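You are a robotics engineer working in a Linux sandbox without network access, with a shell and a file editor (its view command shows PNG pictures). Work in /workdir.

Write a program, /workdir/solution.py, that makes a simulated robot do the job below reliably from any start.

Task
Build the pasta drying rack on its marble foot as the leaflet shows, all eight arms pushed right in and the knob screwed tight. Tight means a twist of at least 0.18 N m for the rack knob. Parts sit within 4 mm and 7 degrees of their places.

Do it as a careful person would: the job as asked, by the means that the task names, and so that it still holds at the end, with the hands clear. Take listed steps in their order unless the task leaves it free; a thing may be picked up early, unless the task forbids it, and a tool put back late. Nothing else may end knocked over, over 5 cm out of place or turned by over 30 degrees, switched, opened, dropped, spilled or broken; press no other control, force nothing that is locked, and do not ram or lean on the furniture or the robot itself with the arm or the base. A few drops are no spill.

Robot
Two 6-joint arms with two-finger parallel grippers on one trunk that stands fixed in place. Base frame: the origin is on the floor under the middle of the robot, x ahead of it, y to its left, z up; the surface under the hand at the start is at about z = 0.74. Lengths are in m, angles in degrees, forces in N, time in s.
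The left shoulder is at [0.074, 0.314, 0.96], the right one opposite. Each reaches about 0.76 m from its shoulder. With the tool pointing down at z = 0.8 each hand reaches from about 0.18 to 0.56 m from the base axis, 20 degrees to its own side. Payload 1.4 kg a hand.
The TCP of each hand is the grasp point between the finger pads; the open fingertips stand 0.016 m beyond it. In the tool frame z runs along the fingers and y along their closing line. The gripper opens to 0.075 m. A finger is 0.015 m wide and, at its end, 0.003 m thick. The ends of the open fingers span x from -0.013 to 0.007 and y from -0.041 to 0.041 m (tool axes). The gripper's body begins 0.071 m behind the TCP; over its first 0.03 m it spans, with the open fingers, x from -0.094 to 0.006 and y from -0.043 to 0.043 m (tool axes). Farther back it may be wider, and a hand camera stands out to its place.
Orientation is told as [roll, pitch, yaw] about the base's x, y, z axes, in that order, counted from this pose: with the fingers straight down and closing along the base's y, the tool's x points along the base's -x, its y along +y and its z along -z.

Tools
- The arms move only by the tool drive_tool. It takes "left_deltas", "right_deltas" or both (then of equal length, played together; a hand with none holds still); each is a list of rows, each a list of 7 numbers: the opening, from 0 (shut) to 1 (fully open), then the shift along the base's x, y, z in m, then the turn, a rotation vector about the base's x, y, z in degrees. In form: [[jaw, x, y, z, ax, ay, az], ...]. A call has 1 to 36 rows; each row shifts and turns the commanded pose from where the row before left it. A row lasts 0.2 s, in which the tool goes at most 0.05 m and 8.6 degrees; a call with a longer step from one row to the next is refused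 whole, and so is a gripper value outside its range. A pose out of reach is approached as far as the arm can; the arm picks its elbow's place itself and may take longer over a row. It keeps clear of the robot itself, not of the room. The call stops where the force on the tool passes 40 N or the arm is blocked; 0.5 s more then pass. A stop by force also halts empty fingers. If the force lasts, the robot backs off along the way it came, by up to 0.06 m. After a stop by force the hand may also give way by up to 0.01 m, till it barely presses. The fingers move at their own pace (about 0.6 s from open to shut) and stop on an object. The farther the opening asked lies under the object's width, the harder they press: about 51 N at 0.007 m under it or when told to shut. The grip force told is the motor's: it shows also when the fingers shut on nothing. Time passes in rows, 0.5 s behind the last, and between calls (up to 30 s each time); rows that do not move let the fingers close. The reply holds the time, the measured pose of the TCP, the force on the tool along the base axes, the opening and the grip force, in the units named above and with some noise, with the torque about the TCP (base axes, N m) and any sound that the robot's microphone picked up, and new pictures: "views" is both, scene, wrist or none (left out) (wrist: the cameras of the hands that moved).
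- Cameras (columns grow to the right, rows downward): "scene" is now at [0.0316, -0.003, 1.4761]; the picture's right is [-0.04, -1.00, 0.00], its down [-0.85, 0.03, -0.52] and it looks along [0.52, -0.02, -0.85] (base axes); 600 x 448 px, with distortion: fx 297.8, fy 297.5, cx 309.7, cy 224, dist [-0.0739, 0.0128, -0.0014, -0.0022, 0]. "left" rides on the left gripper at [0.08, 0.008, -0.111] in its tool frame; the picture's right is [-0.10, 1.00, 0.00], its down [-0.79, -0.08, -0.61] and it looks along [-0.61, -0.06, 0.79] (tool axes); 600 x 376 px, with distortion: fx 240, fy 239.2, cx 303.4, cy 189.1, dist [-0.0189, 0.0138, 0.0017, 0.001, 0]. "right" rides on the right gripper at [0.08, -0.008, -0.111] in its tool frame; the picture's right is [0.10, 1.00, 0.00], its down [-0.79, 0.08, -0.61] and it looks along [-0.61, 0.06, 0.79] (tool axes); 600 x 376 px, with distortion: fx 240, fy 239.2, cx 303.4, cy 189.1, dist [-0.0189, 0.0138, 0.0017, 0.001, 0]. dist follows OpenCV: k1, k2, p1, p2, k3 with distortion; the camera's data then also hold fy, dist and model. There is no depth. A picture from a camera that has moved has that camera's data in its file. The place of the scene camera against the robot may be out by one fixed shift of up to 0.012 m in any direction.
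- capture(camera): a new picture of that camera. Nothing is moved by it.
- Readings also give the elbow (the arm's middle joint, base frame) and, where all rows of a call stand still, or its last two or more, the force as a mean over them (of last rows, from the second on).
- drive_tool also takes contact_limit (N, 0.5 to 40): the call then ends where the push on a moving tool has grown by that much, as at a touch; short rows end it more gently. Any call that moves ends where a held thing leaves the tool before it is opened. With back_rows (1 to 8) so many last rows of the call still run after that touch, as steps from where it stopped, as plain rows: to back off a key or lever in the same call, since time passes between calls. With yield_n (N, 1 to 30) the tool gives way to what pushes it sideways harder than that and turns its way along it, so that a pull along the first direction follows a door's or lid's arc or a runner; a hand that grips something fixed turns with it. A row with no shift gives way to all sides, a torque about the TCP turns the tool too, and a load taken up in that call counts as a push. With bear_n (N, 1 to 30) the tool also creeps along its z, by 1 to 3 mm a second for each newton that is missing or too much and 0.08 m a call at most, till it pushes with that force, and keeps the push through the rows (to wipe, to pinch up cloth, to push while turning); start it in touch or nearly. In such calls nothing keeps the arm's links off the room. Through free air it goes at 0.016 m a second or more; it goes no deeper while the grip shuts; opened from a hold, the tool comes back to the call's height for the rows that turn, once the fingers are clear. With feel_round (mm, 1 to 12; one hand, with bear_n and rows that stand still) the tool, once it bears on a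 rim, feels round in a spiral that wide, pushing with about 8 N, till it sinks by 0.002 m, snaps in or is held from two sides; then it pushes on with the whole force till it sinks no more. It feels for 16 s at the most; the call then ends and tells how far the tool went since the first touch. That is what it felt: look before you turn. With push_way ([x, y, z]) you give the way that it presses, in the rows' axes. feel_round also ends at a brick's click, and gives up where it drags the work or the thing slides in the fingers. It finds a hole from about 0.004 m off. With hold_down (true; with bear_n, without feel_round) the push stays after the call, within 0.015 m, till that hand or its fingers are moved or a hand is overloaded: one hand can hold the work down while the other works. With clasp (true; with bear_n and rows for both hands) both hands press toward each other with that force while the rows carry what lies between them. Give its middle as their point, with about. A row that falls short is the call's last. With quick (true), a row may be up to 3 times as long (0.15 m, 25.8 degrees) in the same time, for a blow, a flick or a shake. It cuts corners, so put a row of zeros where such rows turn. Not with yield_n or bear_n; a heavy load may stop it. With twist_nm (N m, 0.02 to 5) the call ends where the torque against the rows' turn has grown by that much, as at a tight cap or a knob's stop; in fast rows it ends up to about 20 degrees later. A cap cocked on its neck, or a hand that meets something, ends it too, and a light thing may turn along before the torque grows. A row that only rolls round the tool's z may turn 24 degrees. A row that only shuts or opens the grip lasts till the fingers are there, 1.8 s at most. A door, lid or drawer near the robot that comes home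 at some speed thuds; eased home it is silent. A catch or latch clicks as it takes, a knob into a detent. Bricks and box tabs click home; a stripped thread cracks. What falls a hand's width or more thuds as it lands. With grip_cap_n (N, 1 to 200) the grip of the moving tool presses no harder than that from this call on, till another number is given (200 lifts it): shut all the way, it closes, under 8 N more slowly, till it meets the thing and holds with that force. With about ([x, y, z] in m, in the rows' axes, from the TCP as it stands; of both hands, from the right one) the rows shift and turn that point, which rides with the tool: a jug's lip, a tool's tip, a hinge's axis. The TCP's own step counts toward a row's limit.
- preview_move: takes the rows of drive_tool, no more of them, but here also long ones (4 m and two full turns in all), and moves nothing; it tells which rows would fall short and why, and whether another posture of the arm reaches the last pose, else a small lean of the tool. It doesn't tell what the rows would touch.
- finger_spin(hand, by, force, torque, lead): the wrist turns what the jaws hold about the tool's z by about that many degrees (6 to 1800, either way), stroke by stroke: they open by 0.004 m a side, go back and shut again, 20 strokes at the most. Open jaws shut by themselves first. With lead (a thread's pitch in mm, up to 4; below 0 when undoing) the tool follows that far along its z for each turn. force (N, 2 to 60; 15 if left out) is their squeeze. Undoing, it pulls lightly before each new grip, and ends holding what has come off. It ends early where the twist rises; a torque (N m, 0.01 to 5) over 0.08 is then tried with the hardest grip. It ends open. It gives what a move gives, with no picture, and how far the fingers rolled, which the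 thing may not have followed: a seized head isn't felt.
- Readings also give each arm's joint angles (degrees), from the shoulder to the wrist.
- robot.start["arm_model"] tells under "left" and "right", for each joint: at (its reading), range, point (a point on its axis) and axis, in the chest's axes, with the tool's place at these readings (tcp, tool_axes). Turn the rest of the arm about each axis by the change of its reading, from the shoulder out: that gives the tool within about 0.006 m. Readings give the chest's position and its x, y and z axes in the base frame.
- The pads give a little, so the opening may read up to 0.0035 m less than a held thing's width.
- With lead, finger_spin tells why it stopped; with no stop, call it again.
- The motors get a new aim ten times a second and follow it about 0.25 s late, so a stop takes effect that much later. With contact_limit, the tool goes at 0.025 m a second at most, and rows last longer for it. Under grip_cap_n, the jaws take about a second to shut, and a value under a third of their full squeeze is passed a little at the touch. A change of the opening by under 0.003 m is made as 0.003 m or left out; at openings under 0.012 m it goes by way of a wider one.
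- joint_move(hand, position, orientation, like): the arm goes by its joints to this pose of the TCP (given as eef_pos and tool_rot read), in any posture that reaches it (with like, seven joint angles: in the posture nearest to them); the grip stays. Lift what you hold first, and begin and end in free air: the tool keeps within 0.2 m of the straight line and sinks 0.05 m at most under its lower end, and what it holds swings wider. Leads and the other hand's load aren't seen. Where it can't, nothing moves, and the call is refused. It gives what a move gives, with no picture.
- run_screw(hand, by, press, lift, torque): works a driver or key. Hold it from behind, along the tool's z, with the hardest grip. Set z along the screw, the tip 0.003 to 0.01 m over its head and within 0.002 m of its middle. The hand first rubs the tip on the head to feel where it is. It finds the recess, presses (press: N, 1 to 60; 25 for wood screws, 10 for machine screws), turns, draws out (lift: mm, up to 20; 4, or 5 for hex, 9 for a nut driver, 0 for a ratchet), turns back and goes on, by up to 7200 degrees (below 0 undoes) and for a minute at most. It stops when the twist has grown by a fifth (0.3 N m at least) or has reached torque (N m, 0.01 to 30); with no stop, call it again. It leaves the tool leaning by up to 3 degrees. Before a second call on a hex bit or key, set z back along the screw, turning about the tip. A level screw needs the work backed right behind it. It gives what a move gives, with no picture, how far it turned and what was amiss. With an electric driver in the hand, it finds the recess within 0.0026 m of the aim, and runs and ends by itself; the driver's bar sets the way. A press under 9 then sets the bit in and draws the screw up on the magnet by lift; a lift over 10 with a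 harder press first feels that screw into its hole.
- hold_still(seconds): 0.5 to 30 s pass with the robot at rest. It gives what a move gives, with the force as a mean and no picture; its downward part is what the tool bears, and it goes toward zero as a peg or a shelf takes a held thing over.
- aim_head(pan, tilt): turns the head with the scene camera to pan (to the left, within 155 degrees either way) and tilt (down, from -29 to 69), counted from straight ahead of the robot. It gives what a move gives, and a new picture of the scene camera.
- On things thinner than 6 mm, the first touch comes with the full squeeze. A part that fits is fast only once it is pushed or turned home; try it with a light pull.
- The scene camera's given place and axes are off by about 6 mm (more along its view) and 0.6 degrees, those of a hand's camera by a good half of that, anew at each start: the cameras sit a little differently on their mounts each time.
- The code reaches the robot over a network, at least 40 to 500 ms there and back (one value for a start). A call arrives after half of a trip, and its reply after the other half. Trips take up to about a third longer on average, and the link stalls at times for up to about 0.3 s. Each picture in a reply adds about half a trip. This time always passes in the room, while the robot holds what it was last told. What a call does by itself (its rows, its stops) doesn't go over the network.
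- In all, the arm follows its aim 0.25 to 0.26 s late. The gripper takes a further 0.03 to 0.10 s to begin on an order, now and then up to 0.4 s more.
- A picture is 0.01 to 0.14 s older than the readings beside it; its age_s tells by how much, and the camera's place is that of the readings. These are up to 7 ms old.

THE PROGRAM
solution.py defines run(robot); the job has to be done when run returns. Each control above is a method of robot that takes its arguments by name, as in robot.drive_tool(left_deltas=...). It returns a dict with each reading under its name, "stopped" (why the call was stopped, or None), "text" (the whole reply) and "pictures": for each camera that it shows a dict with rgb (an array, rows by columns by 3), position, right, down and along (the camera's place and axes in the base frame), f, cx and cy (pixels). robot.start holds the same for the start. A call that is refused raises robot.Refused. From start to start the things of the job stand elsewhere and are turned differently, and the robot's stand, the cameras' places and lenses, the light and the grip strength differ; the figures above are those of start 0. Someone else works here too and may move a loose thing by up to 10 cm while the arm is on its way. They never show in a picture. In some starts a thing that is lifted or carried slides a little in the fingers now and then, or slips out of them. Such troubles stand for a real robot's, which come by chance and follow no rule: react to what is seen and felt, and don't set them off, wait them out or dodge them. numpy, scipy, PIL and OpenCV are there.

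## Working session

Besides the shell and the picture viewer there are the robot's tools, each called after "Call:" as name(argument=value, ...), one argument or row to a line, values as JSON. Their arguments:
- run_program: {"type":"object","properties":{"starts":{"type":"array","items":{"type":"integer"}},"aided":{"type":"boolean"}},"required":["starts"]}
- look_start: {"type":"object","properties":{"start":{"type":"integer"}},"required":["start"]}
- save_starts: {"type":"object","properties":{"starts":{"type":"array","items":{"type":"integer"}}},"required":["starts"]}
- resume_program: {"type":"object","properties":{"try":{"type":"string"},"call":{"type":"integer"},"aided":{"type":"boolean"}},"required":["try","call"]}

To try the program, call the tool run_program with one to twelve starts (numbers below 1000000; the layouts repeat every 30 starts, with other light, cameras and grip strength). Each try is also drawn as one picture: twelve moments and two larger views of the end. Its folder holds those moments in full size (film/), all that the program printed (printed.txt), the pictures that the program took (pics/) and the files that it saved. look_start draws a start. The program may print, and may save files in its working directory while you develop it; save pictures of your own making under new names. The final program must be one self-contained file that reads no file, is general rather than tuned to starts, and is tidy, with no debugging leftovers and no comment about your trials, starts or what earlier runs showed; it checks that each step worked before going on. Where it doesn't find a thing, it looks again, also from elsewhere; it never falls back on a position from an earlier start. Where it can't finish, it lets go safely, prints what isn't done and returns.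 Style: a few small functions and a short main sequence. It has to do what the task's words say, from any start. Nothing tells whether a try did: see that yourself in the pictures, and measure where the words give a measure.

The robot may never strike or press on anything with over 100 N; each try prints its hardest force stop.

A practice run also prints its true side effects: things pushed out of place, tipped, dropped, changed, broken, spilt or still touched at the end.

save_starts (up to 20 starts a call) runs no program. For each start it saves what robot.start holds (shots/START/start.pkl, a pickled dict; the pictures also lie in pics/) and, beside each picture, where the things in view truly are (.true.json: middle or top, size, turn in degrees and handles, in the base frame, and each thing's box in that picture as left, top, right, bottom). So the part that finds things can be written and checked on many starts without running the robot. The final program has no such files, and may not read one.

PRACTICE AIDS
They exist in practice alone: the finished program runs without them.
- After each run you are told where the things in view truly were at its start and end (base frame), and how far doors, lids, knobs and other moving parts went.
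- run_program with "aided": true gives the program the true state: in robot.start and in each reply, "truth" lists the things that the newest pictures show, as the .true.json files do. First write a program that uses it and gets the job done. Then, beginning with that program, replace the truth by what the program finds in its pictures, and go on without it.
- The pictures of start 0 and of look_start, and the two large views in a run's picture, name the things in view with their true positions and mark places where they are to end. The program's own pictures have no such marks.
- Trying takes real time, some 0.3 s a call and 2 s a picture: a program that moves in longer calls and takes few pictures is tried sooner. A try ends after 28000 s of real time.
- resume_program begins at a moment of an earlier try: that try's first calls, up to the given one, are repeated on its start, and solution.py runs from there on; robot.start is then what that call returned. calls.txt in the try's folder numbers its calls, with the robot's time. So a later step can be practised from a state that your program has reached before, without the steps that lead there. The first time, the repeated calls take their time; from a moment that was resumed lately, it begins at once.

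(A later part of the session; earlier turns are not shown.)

```bash
cd /workdir && cat src/h_hand.py
```

```text
# ---------------------------------------------------------------- finding, taking and bringing things

IN_HAND = spreads(np.array([1.2, 0.3, 1.2]), np.array([0.4, 1.5, 0.4]))
SLIDE = spreads(np.array([2.0, 0.0, 2.0]), np.array([0.0, 3.0, 0.0]))
LOOKOUTS = ((0.35, -0.45), (0.62, -0.4), (0.66, -0.1), (0.33, -0.12), (0.35, 0.3), (0.62, 0.35), (0.66, 0.05))


def bearing_from(arm, point):
    return bearing(point - shoulder(arm.side))


def yaw_of(part):
    return bearing(part.pose[:3, 0])


def hand_heading(pose):
    return bearing(pose[:3, 2] - pose[:3, 0])


def behind(pose, distance):
    return pose @ frame(-Z * distance)


def spare(arm, pose):
    return joints_for(arm.reading_for(pose), arm.side)[1]


def tool_for(arm, part, pose):
    """Where the tool must be for the part that it holds to be at that pose."""
    return pose @ inv(part.pose) @ arm.pose


def cheapest(cell, arm, options, ignore=(), gap=None, floor=BOARD_TOP, margin=0.002):
    """Of (cost, poses, choice) options, the choice whose poses are all in reach and have room, at least cost."""
    clearance, best = cell.clearance_test(arm, ignore, gap, floor), (np.inf, None)
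    options = [(cost + cell.random.random() * 8 * cell.setbacks, poses, choice) for cost, poses, choice in options]
    for cost, poses, choice in sorted(options, key=lambda option: option[0]):
        if cost >= best[0]:
            break
        if min(joints_for(pose, arm.side)[1] for pose in poses) > -8:
            reach = min(spare(arm, pose) for pose in poses)
            room = min(clearance(pose) for pose in poses) if reach > 2 else -1
            if room > -0.008:
                cost += 3 * max(0, 12 - reach) + 1e4 * max(0, margin - room) + 500 * max(0, margin + 0.012 - room)
                best = min(best, (cost, choice), key=lambda pair: pair[0])
    if best[1] is None:
        raise OutOfReach(f"the {arm.name} arm has no way to reach there")
    return best[1]


def glide(cell, arm, pose, pace=0.015):
    stopped = cell.drive(arm, [pose], pace)
    if stopped:
        raise Trouble(f"the {arm.name} arm was stopped: {stopped}")


def settle(cell, arm, goal, within=0.001):
    """Creeps to a goal, since the soft joints leave the tool a little off its command."""
    for share in (1.0, 0.7, 0.5, 0.5):
        miss = step_between(arm.pose, goal)
        if np.linalg.norm(miss[:3]) < within and np.linalg.norm(miss[3:]) < 700 * within:
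            return
        glide(cell, arm, nudged(arm.pose, share * miss))


def watch(cell, arm, point, head, pitch, distance=0.14):
    """Puts an idle hand where its camera sees the point from about that direction."""
    options = [(abs(swing) + abs(tilt) + 400 * far, [pose], pose)
               for swing in (0, -15, 15, -30, 30, -45, 45, -70, 70) for tilt in (0, -10, 10, -20, 20, 30)
               for far in (0, 0.03, 0.06) for pose in [behind(tool_at(point, head + swing, pitch + tilt), distance + far)]]
    arm.jaw = 1.0
    cell.travel(arm, cheapest(cell, arm, options, gap=FULL_GAP, margin=0.025))


def look_round(cell):
    """Has the cameras search the table for missing parts, from one place after another."""
    yield
    for arm in cell.arms:
        cell.park(arm)
    cell.take_stock(cell.head)
    yield
    for x, y in LOOKOUTS:
        arm, spot = cell.left if y > 0 else cell.right, np.array([x, y, TABLE])
        if arm.load is None:
            with suppress(OutOfReach):
                watch(cell, arm, spot, bearing_from(arm, spot), 25, 0.2)
                cell.take_stock(arm.camera)
                yield


def find(cell, arm, name):
    """A loose part of that name, just seen from close by."""
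    for _ in look_round(cell):
        for part in cell.loose(name)[:3]:
            middle = carry(part.pose, part.shape.edges[:, :3].mean(0))
            watch(cell, arm, middle, bearing_from(arm, middle), 25, 0.22 if part.shape in (FOOT, POST) else 0.13)
            known = [other for other in cell.loose(name) if other is not part]
            cell.take_stock(arm.camera, part)
            for found in cell.loose(name):
                if found not in known and np.linalg.norm(found.position - part.position) < 0.2:
                    return found
    raise Trouble(f"the {name} was not found")


def close_in(cell, arm, part, grip, gap):
    """Brings the open fingers around a part, looking on the way."""
    arm.jaw = gap / FULL_GAP
    cell.travel(arm, behind(part.pose @ grip, 0.08))
    for distance in (0.04, 0.003):
        cell.confirm([arm.camera], part)
        glide(cell, arm, behind(part.pose @ grip, distance))
    settle(cell, arm, part.pose @ grip, 0.0015)


def shut_on(cell, arm, part, grip, width):
    """Shuts the fingers on a part, which they centre and square between them."""
    off = step_between(np.eye(4), inv(arm.pose) @ part.pose @ grip) * [1, 0, 1, 0, 1, 0]
    cell.set_jaw(arm, 0.0)
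    if abs(arm.gap - width) > 0.004:
        cell.set_jaw(arm, min(width + 0.015, FULL_GAP))
        raise Lost(part)
    part.place(arm, arm.pose @ nudged(np.eye(4), off) @ inv(grip), IN_HAND, about=(0, 0, 0))
    arm.load, arm.width = part, width


def take(cell, arm, name, grips_of, width, gap):
    """Picks up a part of that name by the best of its (cost, tool pose) grips, unless the hand holds it already."""
    if arm.load is None:
        part = find(cell, arm, name)
        floor = np.clip(part.shape.at(part.pose).edges[:, 2].min(), TABLE, BOARD_TOP)
        options = [(cost, [behind(pose, back) for back in (0, 0.03, 0.08)], pose) for cost, pose in grips_of(cell, part)]
        grip = inv(part.pose) @ cheapest(cell, arm, options, [part], gap, floor)
        close_in(cell, arm, part, grip, gap)
        shut_on(cell, arm, part, grip, width)
        cell.drive(arm, [shifted(arm.pose, Z * 0.025), behind(shifted(arm.pose, Z * 0.04), 0.03)], 0.012)
        cell.look(arm.camera, part)
    return arm.load


def hold_in_view(cell, cameras, part):
    """Measures the rack and a carried part, which may have slid in the fingers."""
    part.loosen(SLIDE)
    seen = np.array([cell.look(camera, *cell.rack.values(), part) for camera in cameras]) == 1
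    if not seen[:, -1].any():
        part.loosen(4 * SLIDE)
        cell.confirm(cameras, part)
    if not seen[:, :-1].any():
        raise Lost(cell.rack["marble foot"])


class Fitting:
    """The part in a hand and its seat on a base. It goes in along a way; its tip meets the base `mouth` short of the seat."""

    def __init__(self, arm, base, seat, mouth, way=-Z, tip=0 * Z):
        self.arm, self.part, self.base, self.seat, self.mouth, self.way, self.tip = arm, arm.load, base, seat, mouth, way, tip
        self.aim = np.zeros(3)

    def tool(self, short):
        """The tool's pose when the part is that far short of its seat."""
        return tool_for(self.arm, self.part, self.base.pose @ self.seat @ frame(self.aim - self.way * short))

    def miss(self):
        """How far the tip is short of its seat, and how far it is off its way."""
        tip = carry(inv(self.base.pose @ self.seat) @ self.part.pose, self.tip) - self.tip - self.aim
        return -tip @ self.way, np.linalg.norm(np.cross(tip, self.way))


def line_up(cell, fitting, cameras, within):
    """Brings a part to the mouth of its seat. The steps all go one way, so the joints' friction doesn't put it aside."""
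    arm = fitting.arm
    fitting.aim = np.cross(fitting.way, cell.random.normal(0, 0.0003 * min(cell.setbacks, 3), 3))
    for _ in range(3):
        for ahead, looks in ((0.019, False), (0.012, True), (0.007, False), (0.003, True)):
            glide(cell, arm, fitting.tool(fitting.mouth + ahead))
            if looks:
                hold_in_view(cell, cameras, fitting.part)
        L('line up', mm(fitting.miss()), mm(step_between(arm.pose, fitting.tool(fitting.mouth + ahead))))
        if fitting.miss()[1] < within:
            return
    if fitting.miss()[1] > within + 0.001:
        raise Trouble(f"the {fitting.part.name} could not be lined up")


def lead_in(cell, fitting, eye, short, slack):
    """Moves a part from the mouth until it is that far short of its seat. Backs out if it is seen to lag by more than the slack."""
    arm = fitting.arm
    glide(cell, arm, fitting.tool(fitting.mouth - 0.002), 0.003)
    glide(cell, arm, fitting.tool(short), 0.003)
    shaken(cell, arm)
    hold_in_view(cell, [eye], fitting.part)
    L('to go', short, mm(fitting.miss()))
    if fitting.miss()[0] > short + slack:
        glide(cell, arm, fitting.tool(fitting.mouth + 0.02), 0.008)
        shaken(cell, arm)
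        raise Trouble(f"the {fitting.part.name} caught on the way in")


def shaken(cell, arm):
    """Allows for what a touch does to the rack, whose parts have play, and to the arm."""
    cell.belief.blur(arm.play, 0.5 * arm.PLAY)
    for part in cell.rack.values():
        part.loosen(0.5 * part.slack)


def release(cell, arm, holder, pose, spread, gap, about=None):
    """Opens the fingers, and notes where the part should come to rest."""
    arm.load.place(holder, pose, spread, about)
    arm.load = None
    cell.set_jaw(arm, gap)


def draw_back(cell, arm, back, up):
    glide(cell, arm, shifted(arm.pose, up * Z - back * heading(hand_heading(arm.pose))))
```

```bash
cd /workdir && cat src/i_job.py src/j_main.py
```

```text
# ---------------------------------------------------------------- foot and post

IN_SOCKET = spreads(0.4, np.array([0.6, 0.6, 2.5]))
ON_POST = spreads(np.array([0.5, 0.5, 0.8]), np.array([1.8, 1.8, 3.0]))
IN_HOLE = spreads(0.7, 1.5)
UPWARD = spreads(np.array([0, 0, 3.0]), 0)
POST_DROP = 0.015


def learn_arms(cell):
    """Finds the parts, and learns the arms' flaws from pictures of the foot in different postures."""
    for arm in cell.arms:
        cell.park(arm)
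    cell.survey()
    for arm in cell.arms:
        foot = find(cell, arm, "marble foot")
        for swing, pitch, roll, distance in ((0, 45, 0, 0.17), (40, 60, 30, 0.14), (-40, 60, -30, 0.14),
                                             (0, 75, 0, 0.28), (-25, 30, 50, 0.13), (25, 35, -50, 0.2)):
            centre = foot.position + Z * BLOCK_TOP
            pose = behind(tool_at(centre, bearing_from(arm, centre) + swing, pitch, roll), distance)
            if spare(arm, pose) > 4 and cell.clearance_test(arm)(pose) > 0.02:
                cell.travel(arm, pose)
                cell.confirm([arm.camera], foot)
        cell.park(arm)
    cell.take_stock(cell.head)


def choose_site(cell):
    """A free place between the two boards where both hands can work."""
    left = np.median([part.position[1] for part in cell.loose("rack arm")] or [0.28])
    right = np.median([part.position[1] for part in cell.loose("rack post")] or [-0.3])
    others = np.vstack([part.shape.at(part.pose).edges[:, :3] for part in cell.loose() if part.shape is not FOOT])

    def cost(site):
        room = cdist([site], others).min()
        return np.hypot(site[1] - (left + right - 0.05) / 2, np.hypot(site[0] - 0.06, site[1] + 0.3) - 0.47) + 3 * max(
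            0, 0.13 - room)
    return min((np.array([x, y, TABLE]) for x in np.arange(0.38, 0.58, 0.01) for y in np.arange(-0.2, 0.1, 0.01)), key=cost)


def place_foot(cell):
    """Slides the foot to its site, square to the right arm."""
    if cell.site is None:
        cell.site = choose_site(cell)
    arm = cell.left if cell.right.load or (cell.loose("marble foot") or [cell.right])[0].pose[1, 3] > 0.05 else cell.right
    foot = find(cell, arm, "marble foot")
    angle, options = wrap(bearing_from(cell.right, cell.site) - yaw_of(foot), 90), []
    for head in yaw_of(foot) + np.arange(0, 360, 90):
        for pitch in (25, 35, 45, 52):
            start = tool_at(foot.position + Z * 0.046, head, pitch)
            end = tool_at(cell.site + Z * 0.046, head + angle, pitch)
            options.append((pitch / 5, [start, shifted(start, Z * 0.07), end, shifted(end, Z * 0.07)], start))
    grip = inv(foot.pose) @ cheapest(cell, arm, options, [foot], FULL_GAP)
    close_in(cell, arm, foot, grip, FULL_GAP)
    shut_on(cell, arm, foot, grip, 0.056)
    cell.look(arm.camera, foot)
    glide(cell, arm, shifted(swung(arm.pose, foot.position, angle), (cell.site - foot.position) * [1, 1, 0]), 0.012)
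    release(cell, arm, None, standing(*foot.position[:2], TABLE, yaw_of(foot)), 2 * ON_TABLE, FULL_GAP)
    draw_back(cell, arm, 0, 0.07)
    cell.confirm([arm.camera], foot)
    if np.linalg.norm(foot.position - cell.site) > 0.03:
        raise Trouble("the foot did not come along")
    cell.rack = {"marble foot": foot}


def best_seat(cell, arm, part, base, height, period, lifts):
    """The upright pose on a base, turned as the fit allows, that suits the holding hand best."""
    options = []
    for angle in range(0, 360, period):
        seat = standing(0, 0, height, angle)
        tool = tool_for(arm, part, base.pose @ seat)
        cost = abs(wrap(hand_heading(tool) - bearing_from(arm, base.position))) / 3
        options.append((cost, [shifted(tool, Z * up) for up in lifts], seat))
    return cheapest(cell, arm, options, cell.parts)


def post_grips(cell, post):
    """Grips between the cradles, leaning so that the arm can also stand the post up."""
    foot = cell.rack["marble foot"]
    for along in (0.104, 0.112):
        for pitch in (-12, -9, -6, -4):
            upright = tool_at(foot.position + Z * (POST_DROP + SOCKET_FLOOR + along),
                              bearing_from(cell.right, foot.position), 90 + pitch)
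            if (reach := spare(cell.right, upright)) > 3:
                yield 3 * max(0, 14 - reach), tool_at(carry(post.pose, Z * along) + Z * 0.001, bearing(post.pose[:3, 2]), pitch)


def fit_post(cell):
    """Sets the post's tenon into the socket, and lets it slide home between loose fingers."""
    if not cell.rack:
        place_foot(cell)
    arm, eye, foot = cell.right, cell.left.camera, cell.rack["marble foot"]
    if "rack post" not in cell.rack:
        post = take(cell, arm, "rack post", post_grips, 0.028, 0.042)
        seat = best_seat(cell, arm, post, foot, SOCKET_FLOOR, 90, (POST_DROP, 0.06))
        fitting = Fitting(arm, foot, seat, BLOCK_TOP - SOCKET_FLOOR)
        cell.travel(arm, fitting.tool(0.06))
        watch(cell, cell.left, foot.position + Z * 0.085, hand_heading(arm.pose) - 90, 40)
        hold_in_view(cell, [eye, arm.camera], post)
        line_up(cell, fitting, [eye], 0.001)
        lead_in(cell, fitting, eye, POST_DROP, 0.008)
        let_settle(cell, fitting, IN_SOCKET, 0.036, 0.06)
    check_seated(cell, cell.rack["rack post"])


def let_settle(cell, fitting, spread, *gaps):
    """Lets a part go, to slide onto its seat, and takes the hand away."""
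    cell.rack[fitting.part.name] = fitting.part
    release(cell, fitting.arm, fitting.base, fitting.base.pose @ fitting.seat, spread, gaps[0])
    for gap in gaps[1:]:
        cell.set_jaw(fitting.arm, gap)
    draw_back(cell, fitting.arm, 0.055, 0.03)


def check_seated(cell, part):
    part.loosen(UPWARD)
    cell.confirm([cell.left.camera, cell.right.camera], part, *(other for other in cell.rack.values() if other is not part))
    L('seated', mm(part.offset))
    if part.offset[2] > 0.003:
        raise Trouble(f"the {part.name} is not down on its seat")


# ---------------------------------------------------------------- hubs, spacer, washer and knob

# height of its middle on the post, degrees after which its fit repeats, width, height of the pads over its middle
RINGS = {"light hub": (SHOULDER + 0.015, 90, 0.06, 0.005), "wooden spacer": (SHOULDER + 0.05, 30, 0.034, 0.008),
         "dark hub": (SHOULDER + 0.085, 90, 0.06, 0.005), "wooden washer": (SHOULDER + 0.104, 30, 0.044, 0.001),
         "rack knob": (SHOULDER + 0.123, 10, 0.034, 0.0)}


def ring_grips(_, part):
    """Grips from behind and above; flatter ones, with the fingertips only, reach farther."""
    _, period, _, pads = RINGS[part.name]
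    holes = 45 * (part.name == "dark hub")
    return [(cost + 2000 * up + 6 * (period == 90 and angle % 90 != holes),
             behind(part.pose @ tool_at(Z * (pads + up), angle, pitch), back))
            for angle in range(0, 360, 45 if period == 90 else 15) for up in (0, 0.003)
            for cost, pitch, back in ((0, 48, 0.006), (6, 42, 0.006), (5, 53, 0.006), (20, 34, 0.005), (25, 56, 0.012),
                                      (50, 56, 0.018))]


def bring_over_post(cell, name, rise=0.0):
    """Takes a part and holds it in line with the post, just over its stud."""
    arm, eye, post = cell.right, cell.left.camera, cell.rack["rack post"]
    height, period, width, _ = RINGS[name]
    part = take(cell, arm, name, ring_grips, width, min(width + 0.018, FULL_GAP))
    mouth = POST_TOP - part.shape.edges[:, 2].min() - height - rise
    seat = best_seat(cell, arm, part, post, height + rise, period, (min(mouth, 0.03), mouth + 0.025))
    fitting = Fitting(arm, post, seat, mouth)
    cell.travel(arm, fitting.tool(mouth + 0.025))
    watch(cell, cell.left, carry(post.pose, Z * (POST_TOP - 0.02)), hand_heading(arm.pose) - 90, 65)
    hold_in_view(cell, [eye, arm.camera], part)
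    line_up(cell, fitting, [eye, arm.camera], 0.0007)
    return fitting


def slip_on(cell, name):
    """Leads a ring down the post as far as the hand has room, and lets it go."""
    arm = cell.right
    if name not in cell.rack:
        fitting = bring_over_post(cell, name)
        clearance = cell.clearance_test(arm, [fitting.part])
        lowest = next((up for up in np.arange(0.001, 0.06, 0.002) if clearance(fitting.tool(up)) > 0.002), 0.06)
        lead_in(cell, fitting, cell.left.camera, min(lowest, fitting.mouth - 0.012), 0.007)
        let_settle(cell, fitting, ON_POST, min(arm.width + 0.02, FULL_GAP))
    check_seated(cell, cell.rack[name])


def set_knob(cell):
    """Sets the knob onto the stud, down to where its thread begins."""
    if "rack knob" not in cell.rack:
        fitting = bring_over_post(cell, "rack knob", 0.008)
        lead_in(cell, fitting, cell.left.camera, -0.003, 0.0055)
        let_settle(cell, fitting, spreads(0.5, 1.0), 0.045)
    check_seated(cell, cell.rack["rack knob"])


def tighten_knob(cell):
    """Turns the knob stroke by stroke, until two strokes in a row end against its twist."""
    arm, post, knob = cell.right, cell.rack["rack post"], cell.rack["rack knob"]
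    middle, stops = bearing_from(arm, post.position), 0

    def grip(head):
        return behind(tool_at(knob.position - Z * 0.001, head, 48), 0.004)
    close_in(cell, arm, knob, inv(knob.pose) @ grip(middle), 0.045)
    for _ in range(40):
        cell.drive(arm, [grip(head) for head in np.linspace(hand_heading(arm.pose), middle + 50, 15)], 0.045)
        cell.set_jaw(arm, 0.0)
        if abs(arm.gap - 0.034) > 0.004:
            raise Lost(knob)
        stopped = cell.drive(arm, [grip(head) for head in np.linspace(middle + 50, middle - 50, 45 if stops else 22)[1:]],
                             0.045, twist_nm=0.3)
        turned = middle + 50 - hand_heading(arm.pose)
        L('stroke', round(turned), stopped, G.reply['right_torque'])
        stops = stops + 1 if stopped and "torque" in stopped else 0
        cell.set_jaw(arm, 0.045)
        knob.rest = shifted(knob.rest, -Z * min(THREAD_PITCH * turned / 360, knob_gap(cell) + 0.0005))
        if stops >= 2 and turned < 25:
            break
    draw_back(cell, arm, 0.05, 0.03)
    knob.loosen(UPWARD)
    cell.confirm([cell.left.camera, arm.camera], knob, cell.rack["dark hub"], cell.rack["wooden washer"])
    L('knob gap', knob_gap(cell))
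    if stops < 2 or knob_gap(cell) > 0.002:
        raise Trouble("the knob is not tight")


def knob_gap(cell):
    return (inv(cell.rack["wooden washer"].pose) @ cell.rack["rack knob"].pose)[2, 3] - 0.019


# ---------------------------------------------------------------- the arms

DROOP = frame(X * 0.07, turn(Y * -3)) @ frame(-X * 0.07)


def holes_of(hub):
    """The seats of a hub's four arms; their x runs into the holes."""
    skew = 45 if hub.name == "dark hub" else 0
    return [standing(0, 0, 0, skew + 90 * k) @ frame(X * (HUB_FACE + ARM_END - HOLE_DEPTH), turn(Z * 180))
            for k in range(4)]


def dowel_in(cell, hub, seat):
    return next((part for part in cell.on(hub) if np.linalg.norm(part.position - carry(hub.pose, seat[:3, 3])) < 0.04), None)


def dowel_grips(_, dowel):
    """Grips behind the middle, from either end."""
    return [(abs(pitch - 45) + abs(lean) / 2 + 2000 * up,
             behind(frame(dowel.position - 0.025 * tip, turn(tip * lean)) @ tool_at(Z * up, bearing(tip), pitch), 0.005))
            for tip in (dowel.pose[:3, 0], -dowel.pose[:3, 0]) for pitch in (38, 45, 50)
            for lean in range(-30, 31, 10) for up in (0, 0.002, 0.005, 0.008)]


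def take_dowel(cell):
    """Takes a dowel, and counts its x toward the fingertips and its z upward from them."""
    arm = cell.left
    dowel = take(cell, arm, "rack arm", dowel_grips, 0.012, 0.026)
    tip = dowel.pose[:3, 0] * np.sign(dowel.pose[:3, 0] @ arm.pose[:3, 2])
    up = unit(np.cross(tip, arm.pose[:3, 1]))
    dowel.rest = dowel.rest @ frame(rotation=dowel.pose[:3, :3].T @ np.c_[tip, np.cross(up, tip), up])
    return dowel


def turn_rack(cell, last, angle):
    """Turns the rack by its top, by a stroke that ends with the hand at about that heading."""
    arm, foot = cell.right, cell.rack["marble foot"]
    handle = cell.rack.get("dark hub", cell.rack["rack post"])
    height, gap = (SPINDLE_TOP - 0.016, 0.04) if handle.shape is POST else (0.009, FULL_GAP)
    flats = 90 * round((last - min(angle, 90) - yaw_of(handle)) / 90)
    close_in(cell, arm, handle, behind(tool_at(Z * height, flats, 48), 0.004), gap)
    cell.set_jaw(arm, 0.0)
    angle, start, centre = min(angle, 97), arm.pose, foot.position
    home = np.clip(cell.site - centre, -0.015, 0.015) * [1, 1, 0]
    cell.drive(arm, [shifted(swung(start, centre, share * (angle + 5)), share * home)
                     for share in np.linspace(0, 1, int(abs(angle) / 5.5) + 2)[1:]], 0.034)
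    cell.drive(arm, [swung(arm.pose, centre, -3)])
    angle = wrap(hand_heading(arm.pose) - hand_heading(start)) - 2
    foot.place(None, standing(*(centre + home)[:2], TABLE, yaw_of(foot) + angle), ON_TABLE * [4, 4, 0.4, 0.8, 0.8, 4])
    for part in cell.on(foot):
        part.jostle()
    cell.set_jaw(arm, gap)
    glide(cell, arm, behind(arm.pose, 0.05))


def present(cell, hub, seats):
    """Turns the nearest of these holes toward the left hand, and has the right hand watch it. Gives its seat."""
    dark = hub.name == "dark hub"
    last = bearing_from(cell.right, cell.site) + (50 if dark else 42)
    way = last - (135 if dark else 90)
    for _ in range(5):
        angle, seat = min((((way - bearing((hub.pose @ seat)[:3, 0]) + 20) % 360 - 20, seat) for seat in seats),
                          key=lambda pair: pair[0])
        if abs(angle) < 14:
            break
        turn_rack(cell, last, angle)
    head = bearing((hub.pose @ seat)[:3, 0])
    cell.right.jaw = 1.0
    cell.travel(cell.right, behind(tool_at(hub.position + Z * 0.045 - 0.02 * heading(head), head + 90, 48), 0.06))
    cell.confirm([cell.right.camera], hub, cell.rack["rack post"], cell.rack["marble foot"])
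    return seat


def short_by(dowel, hub, seat):
    """How far a dowel is from the bottom of its hole."""
    return -(inv(hub.pose @ seat) @ dowel.pose)[0, 3]


def gauge(cell, camera, picture, dowel, seat):
    """Measures how deep a dowel sits, by its free end."""
    dowel.loosen(np.r_[0.003 * np.abs(seat[:3, 0]), 0, 0, 0])
    return [cell.measure(camera, picture, dowel, shape) for shape in (FREE_END, DOWEL)]


def push_home(cell, fitting):
    """Pushes the held dowel in, so far that the rack's play is taken up, and lets go."""
    arm, eye, hub, dowel, seat = cell.left, cell.right.camera, fitting.base, fitting.part, fitting.seat
    glide(cell, arm, fitting.tool(-0.008), 0.003)
    L('pushed', mm(fitting.miss()))
    release(cell, arm, hub, hub.pose @ seat @ DROOP, IN_HOLE, 0.03, about=carry(seat, X * 0.07))
    glide(cell, arm, behind(arm.pose, 0.06))
    shaken(cell, arm)
    picture = cell.picture(eye)
    cell.measure(eye, picture, hub)
    seen = gauge(cell, eye, picture, dowel, seat) + cell.look(arm.camera, hub, dowel)[1:]
    L('in', mm(-(inv(hub.pose @ seat) @ dowel.pose)[:3, 3]))
    if not any(seen):
        cell.forget(dowel)
        raise Lost(dowel)


def fit_dowel(cell, hub, seats):
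    arm, eye = cell.left, cell.right.camera
    dowel = take_dowel(cell)
    fitting = Fitting(arm, hub, present(cell, hub, seats), HOLE_DEPTH, X, X * ARM_END)
    cell.travel(arm, shifted(fitting.tool(0.06), Z * 0.02))
    hold_in_view(cell, [arm.camera, eye], dowel)
    line_up(cell, fitting, [arm.camera, eye], 0.001)
    lead_in(cell, fitting, eye, 0.005, 0.008)
    push_home(cell, fitting)
    cell.setbacks = 0


def push_again(cell, hub, seats):
    arm, seat = cell.left, present(cell, hub, seats)
    dowel, grip = dowel_in(cell, hub, seat), behind(tool_at(-0.025 * X, 0, 45), 0.005)
    close_in(cell, arm, dowel, grip, 0.03)
    shut_on(cell, arm, dowel, grip, 0.012)
    cell.look(arm.camera, dowel)
    push_home(cell, Fitting(arm, hub, seat, HOLE_DEPTH, X, X * ARM_END))


def fit_arms(cell, name):
    """Fills the holes of a hub, and pushes again on any arm that stands out."""
    hub = cell.rack[name]
    for _ in range(10):
        dowels = [(dowel_in(cell, hub, seat), seat) for seat in holes_of(hub)]
        short = [seat for dowel, seat in dowels if dowel and short_by(dowel, hub, seat) > 0.0016]
        empty = [seat for dowel, seat in dowels if dowel is None]
        if short and cell.left.load is None:
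            push_again(cell, hub, short)
        elif empty:
            fit_dowel(cell, hub, empty)
        else:
            return
    raise Trouble(f"not all arms are right in the {name}")


def check_arms(cell):
    """Looks at the whole rack from above, and sees to any arm that is not right in."""
    for arm in cell.arms:
        cell.park(arm)
    picture = cell.picture(cell.head)
    for part in cell.rack.values():
        cell.measure(cell.head, picture, part)
    for name in ("light hub", "dark hub"):
        hub = cell.rack[name]
        for seat in holes_of(hub):
            dowel = dowel_in(cell, hub, seat)
            if dowel and gauge(cell, cell.head, picture, dowel, seat) == [False, False]:
                cell.forget(dowel)
            L('check', dowel and round(1000 * short_by(dowel, hub, seat), 1))
    for name in ("light hub", "dark hub"):
        fit_arms(cell, name)
# ---------------------------------------------------------------- the job

STEPS = (("finding the parts", learn_arms), ("placing the foot", place_foot), ("the post", fit_post),
         ("the light hub", slip_on, "light hub"), ("the lower arms", fit_arms, "light hub"),
         ("the spacer", slip_on, "wooden spacer"), ("the dark hub", slip_on, "dark hub"),
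         ("the upper arms", fit_arms, "dark hub"), ("the washer", slip_on, "wooden washer"),
         ("the knob", set_knob), ("tightening the knob", tighten_knob), ("the last check of the arms", check_arms))


def back_off(cell, arm):
    """Frees a hand from whatever it is near, keeping what it carries."""
    if arm.load is None and arm.jaw == 0:
        cell.set_jaw(arm, min(arm.gap + 0.015, FULL_GAP))
    clearance = cell.clearance_test(arm)
    if clearance(arm.pose) < 0.02:
        ways = [behind(arm.pose, 0.05), shifted(arm.pose, Z * 0.05),
                shifted(arm.pose, -0.05 * heading(hand_heading(arm.pose)))]
        cell.drive(arm, [max(ways, key=lambda pose: clearance(pose) + min(spare(arm, pose), 0))], 0.012)


def persist(cell, step, *arguments):
    """Does a step, beginning it anew after a setback."""
    cell.setbacks = 0
    for _ in range(20):
        try:
            return step(cell, *arguments)
        except Trouble as trouble:
            L('TROUBLE', repr(trouble), [f.name for f in traceback.extract_tb(trouble.__traceback__)][1:])
            reason = str(trouble)
            if isinstance(trouble, Lost) and list(cell.rack.values()) == [trouble.part]:
                cell.rack = {}
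        for arm in cell.arms:
            with suppress(Trouble):
                back_off(cell, arm)
        cell.setbacks += 1
        if cell.setbacks > 6:
            break
    raise Trouble(reason)


def clear_hands(cell):
    for arm in cell.arms:
        with suppress(Trouble):
            back_off(cell, arm)
            cell.park(arm)


def run(robot):
    cell = Cell(robot)
    for index, (_, step, *arguments) in enumerate(STEPS):
        try:
            persist(cell, step, *arguments)
        except Trouble as trouble:
            print(f"Stopped: {trouble}. Not done:", ", ".join(title for title, *_ in STEPS[index:]))
            break
    else:
        print("The rack is built: all eight arms are in and the knob is tight.")
    clear_hands(cell)
```

```bash
cd /workdir && cat src/a_geom.py src/c_parts.py src/e_belief.py src/f_find.py
```

```text
from contextlib import suppress

import cv2
import numpy as np
from scipy.spatial import ConvexHull
from scipy.spatial.distance import cdist
from scipy.spatial.transform import Rotation

# ---------------------------------------------------------------- geometry

X, Y, Z = np.eye(3)
TOOL_DOWN = np.diag([-1.0, 1.0, -1.0])


def unit(v):
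    v = np.asarray(v, float)
    return v / np.maximum(np.linalg.norm(v, axis=-1, keepdims=True), 1e-12)


def turn(vector):
    """Rotation matrix of a rotation vector in degrees."""
    return cv2.Rodrigues(np.radians(np.asarray(vector, float)))[0]


def turn_of(matrix):
    return Rotation.from_matrix(matrix[:3, :3]).as_rotvec(degrees=True)


def frame(position=(0, 0, 0), rotation=None):
    pose = np.eye(4)
    pose[:3, 3] = position
    if rotation is not None:
        pose[:3, :3] = rotation
    return pose


def standing(x, y, z, yaw):
    return frame((x, y, z), turn(Z * yaw))


def inv(pose):
    return frame(-pose[:3, :3].T @ pose[:3, 3], pose[:3, :3].T)


def carry(pose, points):
    return np.asarray(points) @ pose[:3, :3].T + pose[:3, 3]


def nudged(pose, step):
    """The pose shifted by step[:3] and turned about its origin by step[3:], in the outer axes."""
    return frame(pose[:3, 3] + step[:3], turn(step[3:]) @ pose[:3, :3])


def step_between(a, b):
    return np.r_[b[:3, 3] - a[:3, 3], turn_of(b[:3, :3] @ a[:3, :3].T)]


def bearing(vector):
    return float(np.degrees(np.arctan2(vector[1], vector[0])))


def heading(angle):
    return turn(Z * angle) @ X


def wrap(angle, period=360.0):
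    return (angle + period / 2) % period - period / 2


# ---------------------------------------------------------------- shapes


class Shape:
    """Points along the edges of a thing, the convex solids it is made of, and the corners of the wooden ones.

    An edge row holds: point, direction, the normals of its two faces, roundness, material."""

    def __init__(self, edges, solids=(), corners=()):
        self.edges, self.solids, self.corners = edges, list(solids), list(corners)

    def __add__(self, other):
        return Shape(np.vstack([self.edges, other.edges]), self.solids + other.solids, self.corners + other.corners)

    def at(self, pose):
        edges = self.edges.copy()
        edges[:, :12] = (edges[:, :12].reshape(-1, 3) @ pose[:3, :3].T).reshape(-1, 12)
        edges[:, :3] += pose[:3, 3]
        return Shape(edges, [planes @ inv(pose) for planes in self.solids], [carry(pose, c) for c in self.corners])

    def only(self, keep):
        return Shape(self.edges[keep(self.edges[:, :3])], self.solids)


WOOD, STONE, BORE = range(3)


def ring(sides, width, bevel=0.0):
    """Corners of a regular polygon, given its width across flats; a bevel cuts its corners off."""
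    angle = (np.arange(sides) + 0.5) * 2 * np.pi / sides
    corners = np.c_[np.cos(angle), np.sin(angle), np.zeros(sides)] * width / 2 / np.cos(np.pi / sides)
    if not bevel:
        return corners
    cut = [corners + bevel * unit(np.roll(corners, k, 0) - corners) for k in (1, -1)]
    return np.stack(cut, 1).reshape(-1, 3)


def edge_rows(a, b, face, other, rounded, material, step):
    count = max(1, round(np.linalg.norm(b - a) / step))
    points = a + np.outer((np.arange(count) + 0.5) / count, b - a)
    return np.c_[points, np.tile(np.r_[unit(b - a), face, other, rounded, material], (count, 1))]


def hull_planes(points):
    return np.unique(ConvexHull(points).equations.round(6), axis=0)


def loft(sides, levels, material=WOOD, step=0.002, bevel=0.0):
    """A convex body along z, from (height, width) levels. Blunt edges show only in its outline."""
    rings = [ring(sides, width, bevel) + Z * z for z, width in levels]
    count = len(rings[0])
    faces = [np.tile(-Z, (count, 1))]
    faces += [unit(np.cross(np.roll(a, -1, 0) - a, b - a)) for a, b in zip(rings, rings[1:])]
    faces += [np.tile(Z, (count, 1))]
    rows = []
    for k, corners in enumerate(rings):
        for i in range(count):
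            below, above = faces[k][i], faces[k + 1][i]
            rows.append(edge_rows(corners[i], corners[(i + 1) % count], below, above,
                                  below @ above > 0.6, material, step))
            if k:
                rows.append(edge_rows(rings[k - 1][i], corners[i], faces[k][i - 1], below,
                                      sides > 8 or bevel > 0, material, step))
    corners = np.vstack(rings)
    return Shape(np.vstack(rows), [hull_planes(corners)], [corners] * (material == WOOD))


def opening(sides, width, pose, step=0.002):
    """The rim of a hole in the face whose outward normal is the pose's z."""
    corners = ring(sides, width)
    rows = [edge_rows(a, b, Z, Z, False, BORE, step) for a, b in zip(corners, np.roll(corners, -1, 0))]
    return Shape(np.vstack(rows)).at(pose)
# ---------------------------------------------------------------- the parts of the rack (m)

TABLE, BOARD_TOP = 0.74, 0.748
PLATE_TOP, SOCKET_FLOOR, BLOCK_TOP = 0.024, 0.025, 0.052
TENON, SHOULDER, SPINDLE_TOP, POST_TOP = 0.0285, 0.1625, 0.262, 0.283
HUB_FACE, ARM_END, HOLE_DEPTH = 0.030, 0.080, 0.018
THREAD_PITCH = 0.00125
ALONG_X = frame(rotation=turn(Y * 90))


def hub_shape(hole_angle):
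    shape = loft(8, [(-0.015, 0.0602), (0.015, 0.0602)]) + opening(4, 0.0149, frame(Z * 0.015))
    for k in range(4):
        shape += opening(16, 0.013, standing(0, 0, 0, hole_angle + 90 * k) @ frame(X * HUB_FACE) @ ALONG_X)
    return shape


FOOT = (loft(4, [(0, 0.15), (PLATE_TOP, 0.15)], STONE, 0.004, 0.0022)
        + loft(4, [(PLATE_TOP, 0.056), (BLOCK_TOP, 0.056)]) + opening(4, 0.021, frame(Z * BLOCK_TOP)))
POST = (loft(4, [(0, 0.0164), (0.003, 0.02), (TENON, 0.02)])
        + loft(4, [(TENON, 0.028), (SHOULDER, 0.028)], bevel=0.0009)
        + loft(4, [(SHOULDER, 0.014), (SPINDLE_TOP - 0.004, 0.014), (SPINDLE_TOP, 0.0094)])
        + loft(16, [(SPINDLE_TOP, 0.008), (POST_TOP, 0.008)]))
LIGHT_HUB, DARK_HUB = hub_shape(0), hub_shape(45)
SPACER = loft(32, [(-0.02, 0.034), (0.02, 0.034)]) + opening(24, 0.0205, frame(Z * 0.02))
WASHER = loft(32, [(-0.004, 0.044), (0.004, 0.044)]) + opening(12, 0.0092, frame(Z * 0.004))
KNOB = loft(24, [(-0.015, 0.0336), (0.002, 0.0336), (0.008, 0.0305), (0.0125, 0.021), (0.015, 0.007)])
DOWEL = loft(24, [(-ARM_END, 0.009), (0.0015 - ARM_END, 0.012), (ARM_END - 0.0015, 0.012), (ARM_END, 0.009)],
             step=0.003).at(ALONG_X)
FREE_END = DOWEL.only(lambda points: points[:, 0] < 0.012 - ARM_END)


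class Kind:
    """A kind of part: its shape and hue, and the (pose, yaws) in which it may be found resting."""

    def __init__(self, shape, rests, spread=(6, 6, 5, 4, 4, 5), count=1, dark=False, turns=1, level=0.0, ends=()):
        self.shape, self.rests, self.count, self.dark = shape, rests, count, dark
        self.spread = np.divide(spread, [1000, 1000, 1000, 1, 1, 1])
        self.turns, self.level, self.ends = turns, level, np.reshape(ends, (-1, 3))


def upright(height, *yaws):
    return frame(Z * (0.745 + height / 2)), yaws or (0,)


def on_side(width, yaws, middle=0.0):
    return frame(Z * (0.745 + width / 2)) @ ALONG_X @ frame(-Z * middle), yaws


KINDS = {
    "marble foot": Kind(FOOT, [(frame(Z * TABLE), range(0, 90, 10))], (7, 7, 5, 0.7, 0.7, 6), turns=4, level=0.785),
    "rack post": Kind(POST, [on_side(0.045, range(0, 360, 5), 0.12)], (8, 8, 7, 2, 2, 2.5), turns=2),
    "light hub": Kind(LIGHT_HUB, [upright(0.03, *range(0, 90, 15))], turns=6),
    "dark hub": Kind(DARK_HUB, [upright(0.03, *range(0, 90, 15))], dark=True, turns=6),
    "wooden spacer": Kind(SPACER, [upright(0.04)]),
    "wooden washer": Kind(WASHER, [upright(0.02)]),
    "rack knob": Kind(KNOB, [upright(0.03)], dark=True),
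    "rack arm": Kind(DOWEL, [(frame(Z * 0.758), range(0, 180, 4))], (6, 6, 6, 2, 2, 2), count=8,
                     ends=[X * 0.093, X * -0.093])}
# ---------------------------------------------------------------- what is known about arms, cameras and parts


def spreads(shift, tilt):
    """Six spreads from those of a shift (mm) and a turn (degrees), each one number or three."""
    return np.r_[np.ones(3) * shift / 1000, np.ones(3) * tilt]


ON_TABLE = spreads(np.array([1.5, 1.5, 0.3]), np.array([0.1, 0.1, 1.0]))


class Belief:
    """All the small unknown errors, with their joint covariance: a Kalman filter."""

    def __init__(self):
        self.mean, self.covariance = np.zeros(0), np.zeros((0, 0))

    def add(self, spread):
        slots = np.arange(len(spread)) + len(self.mean)
        self.mean, self.covariance = np.pad(self.mean, (0, len(slots))), np.pad(self.covariance, (0, len(slots)))
        self.blur(slots, spread)
        return slots

    def blur(self, slots, spread, keep=1.0):
        """Keeps only that share of what is known about the slots, and adds doubt."""
        self.mean[slots] *= keep
        self.covariance[slots] *= keep
        self.covariance[:, slots] *= keep
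        self.covariance[slots, slots] += np.square(spread)

    def doubt(self, pose_of, slots):
        """The root of a pose's covariance, and how the errors follow a step along its columns."""
        pose, rates = pose_of(), np.zeros((6, len(self.mean)))
        for slot in slots:
            self.mean[slot] += 1e-5
            rates[:, slot] = step_between(pose, pose_of()) / 1e-5
            self.mean[slot] -= 1e-5
        root = np.linalg.cholesky(rates @ self.covariance @ rates.T + np.diag(spreads(0.15, 0.1) ** 2))
        return root, np.linalg.solve(root, rates @ self.covariance).T

    def learn(self, gain, fit):
        self.mean += gain @ fit.x
        self.covariance -= gain @ (np.eye(6) - fit.covariance) @ gain.T


class Body:
    """Something that rests on or is held by another body (or the room), at a pose known only roughly."""

    def __init__(self, belief, name, shape=None):
        self.belief, self.name, self.shape = belief, name, shape
        self.own = belief.add(np.zeros(6))
        self.holder = self.pivot = self.rest = self.slack = None

    def place(self, holder, pose, spread, about=None):
        """The spread is in the holder's axes, about the body's origin or the given point of the holder."""
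        local = pose if holder is None else inv(holder.pose) @ pose
        self.holder, self.pivot = holder, frame(local[:3, 3] if about is None else about)
        self.rest, self.slack = inv(self.pivot) @ local, spread
        self.jostle()

    def jostle(self):
        """Forgets where it is within the slack of its place."""
        self.belief.blur(self.own, self.slack, keep=0)

    def loosen(self, spread):
        self.belief.blur(self.own, spread)

    @property
    def pose(self):
        local = nudged(self.pivot, self.belief.mean[self.own]) @ self.rest
        return local if self.holder is None else self.holder.pose @ local

    @property
    def position(self):
        return self.pose[:3, 3]

    @property
    def offset(self):
        """How far it is from where it was placed, in its holder's axes."""
        return self.belief.mean[self.own][:3]

    @property
    def slots(self):
        return set(self.own) | (set() if self.holder is None else self.holder.slots)

    def rides_on(self, other):
        return self is other or (isinstance(self.holder, Body) and self.holder.rides_on(other)) or self.holder is other


class Arm:
    """An arm as read and as it truly stands: its joints are offset and sag, and some play is left over."""

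    PLAY = spreads(1.6, 0.35)

    def __init__(self, belief, name, start):
        self.belief, self.name, self.side = belief, name, 1 if name == "left" else -1
        self.flaws = belief.add(np.r_[np.full(6, 1.5), 0.3, 0.4, 1.0, 1.0, spreads(3, 0.3)])
        self.play = belief.add(self.PLAY)
        self.slots = set(self.flaws) | set(self.play)
        self.read, self.jaw, self.load, self.width = None, 1.0, None, 0.0
        self.take_readings(start)
        self.mount = inv(self.read) @ Picture(start["pictures"][name]).pose
        self.camera = Body(belief, name)
        self.camera.place(self, self.pose @ self.mount, spreads(2.5, 0.3))

    def take_readings(self, reply):
        self.gap, self.squeeze = reply[self.name + "_finger_gap"], reply[self.name + "_finger_force"]
        self.force = np.array(reply.get(self.name + "_mean force", reply[self.name + "_contact_force"]))
        rotation = Rotation.from_euler("xyz", reply[self.name + "_tool_rot"], degrees=True).as_matrix()
        self.now_at(frame(reply[self.name + "_eef_pos"], rotation @ TOOL_DOWN))

    def now_at(self, read):
        if self.read is not None:
            step = step_between(self.read, read)
            keep = np.exp(-np.linalg.norm(step[:3]) / 0.25 - np.linalg.norm(step[3:]) / 70)
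            self.belief.blur(self.play, self.PLAY * np.sqrt(1 - keep ** 2), keep)
        self.read, self.effects = read, self.flaw_effects(read)

    def flaw_effects(self, read):
        """How each flaw shifts and turns the tool at this reading."""
        _, points, axes = linkage(joints_for(read, self.side)[0], self.side)
        joints = np.vstack([np.cross(np.radians(axes), read[:3, 3] - points).T, axes.T])
        weights = np.array([1.2, 1.0, 0.4, 0.4, 1.0])[:, None] * -9.8 * Z
        centres = np.array([points[1:3].mean(0), points[2:4].mean(0), *points[3:5], carry(read, (-0.044, 0, -0.1))])
        loads = [axes[j] @ np.cross(centres[k:] - points[j], weights[k:]).sum(0)
                 for j, k in ((1, 0), (2, 1), (3, 3), (4, 4))]
        stand = np.eye(6)
        stand[:3, 3:] = np.cross(np.radians(np.eye(3)), read[:3, 3] - points[0]).T
        return np.c_[joints, joints[:, 1:5] * loads, stand]

    def error(self, effects):
        return effects @ self.belief.mean[self.flaws] + self.belief.mean[self.play]

    @property
    def pose(self):
        return nudged(self.read, self.error(self.effects))

    def reading_for(self, pose):
        read = pose
        for _ in range(3):
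            read = nudged(pose, -self.error(self.flaw_effects(read)))
        return read

    def balls(self):
        hand = moved(hand_balls(self.gap, self.side), self.pose)
        return np.vstack([hand, link_balls(joints_for(self.pose, self.side)[0], self.side)])
# ---------------------------------------------------------------- finding parts on the table

GRID = np.stack(np.meshgrid(np.arange(0.15, 0.93, 0.003), np.arange(-0.8, 0.8, 0.003), indexing="ij"), -1)


def from_above(picture, camera_pose, image, height):
    """A map of the picture, laid out on the grid at that height."""
    points = carry(inv(camera_pose), np.dstack([GRID, np.full(GRID.shape[:2], height)]))
    pixels = picture.pixels(points)
    return sample(image, pixels) * (picture.inside(pixels) & (points[..., 2] > 0.03))


def table_top(picture, camera_pose):
    """Which cells of the grid are over the table."""
    green = cv2.erode((from_above(picture, camera_pose, picture.table, TABLE) > 0.7).astype(np.uint8), np.ones((3, 3)))
    largest = max(cv2.findContours(green, cv2.RETR_EXTERNAL, cv2.CHAIN_APPROX_SIMPLE)[0], key=cv2.contourArea)
    return cv2.fillConvexPoly(0 * green, cv2.convexHull(largest), 1) > 0


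def band(region, near, far):
    """The cells that lie between near and far outside a region."""
    distance = cv2.distanceTransform((~region).astype(np.uint8), cv2.DIST_L2, 3)
    return (distance > near) & (distance <= far)


def stencil(shape):
    """Weights that answer to a shape's cross-section at height 0, with nothing around it."""
    steps = np.arange(-1, 1.0001, 0.003 / (reach := 0.003 * (np.abs(shape.edges[:, :2]).max() // 0.003 + 7))) * reach
    points = np.stack(np.meshgrid(steps, steps, [0], [1], indexing="ij"), -1)[:, :, 0, 0]
    inside = np.any([(points @ planes.T <= 0).all(2) for planes in shape.solids], 0)
    around = band(inside, 2, 5.5)
    return inside / inside.sum() - around / around.sum()


def guesses(kind, picture, camera_pose, covered, where, count):
    """Poses at which uncovered wood of the right hue has about the outline of a resting part."""
    found = []
    for rest, yaws in kind.rests:
        level = max(rest[2, 3], kind.level)
        wood = from_above(picture, camera_pose, picture.woods[kind.dark] * ~covered, level)
        poses = [standing(0, 0, 0, yaw) @ rest for yaw in yaws]
        scores = np.array([cv2.filter2D(wood, -1, stencil(kind.shape.at(frame(-Z * level) @ pose))) for pose in poses])
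        best = scores.max(0) * where
        peaks = np.argwhere((best == cv2.dilate(best, np.ones((9, 9)))) & (best > 0.15))
        for i, j in sorted(peaks, key=lambda peak: -best[tuple(peak)])[:count]:
            found += [frame((*GRID[i, j], 0)) @ poses[k] for k in np.argsort(-scores[:, i, j])[:kind.turns]]
    return found


def hue_match(kind, picture, pose, covered):
    """How much more of the part's wood there is in its silhouette than around it, from -1 to 1."""
    whole = picture.silhouette(kind.shape.at(pose).corners)
    inside, around = whole & ~covered, band(whole, 2, 6) & ~covered
    if min(inside.sum(), around.sum()) < 20 or inside.sum() < 0.5 * whole.sum():
        return -1.0
    wood = picture.woods[kind.dark]
    runs_on = sample(wood, picture.pixels(carry(pose, kind.ends))).max() if len(kind.ends) else 0
    return wood[inside].mean() - (wood + 0.5 * picture.paper * (kind.shape is not FOOT))[around].mean() - 0.5 * runs_on


def sightings(kind, view, camera_pose, covered, where, count):
    """Fits of a kind of part to the likely places in a view."""
    back = inv(camera_pose)
    fits = [Fit(view, kind.shape, back @ pose, np.kron(np.eye(2), back[:3, :3]) * kind.spread)
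            for pose in guesses(kind, view.picture, camera_pose, covered, where, count)]
    return [fit for fit in fits if fit.quality > 0.4]


def merit(kind, picture, fit, covered):
    return fit.quality + hue_match(kind, picture, fit.pose, covered) - 0.01 * fit.x @ fit.x
```

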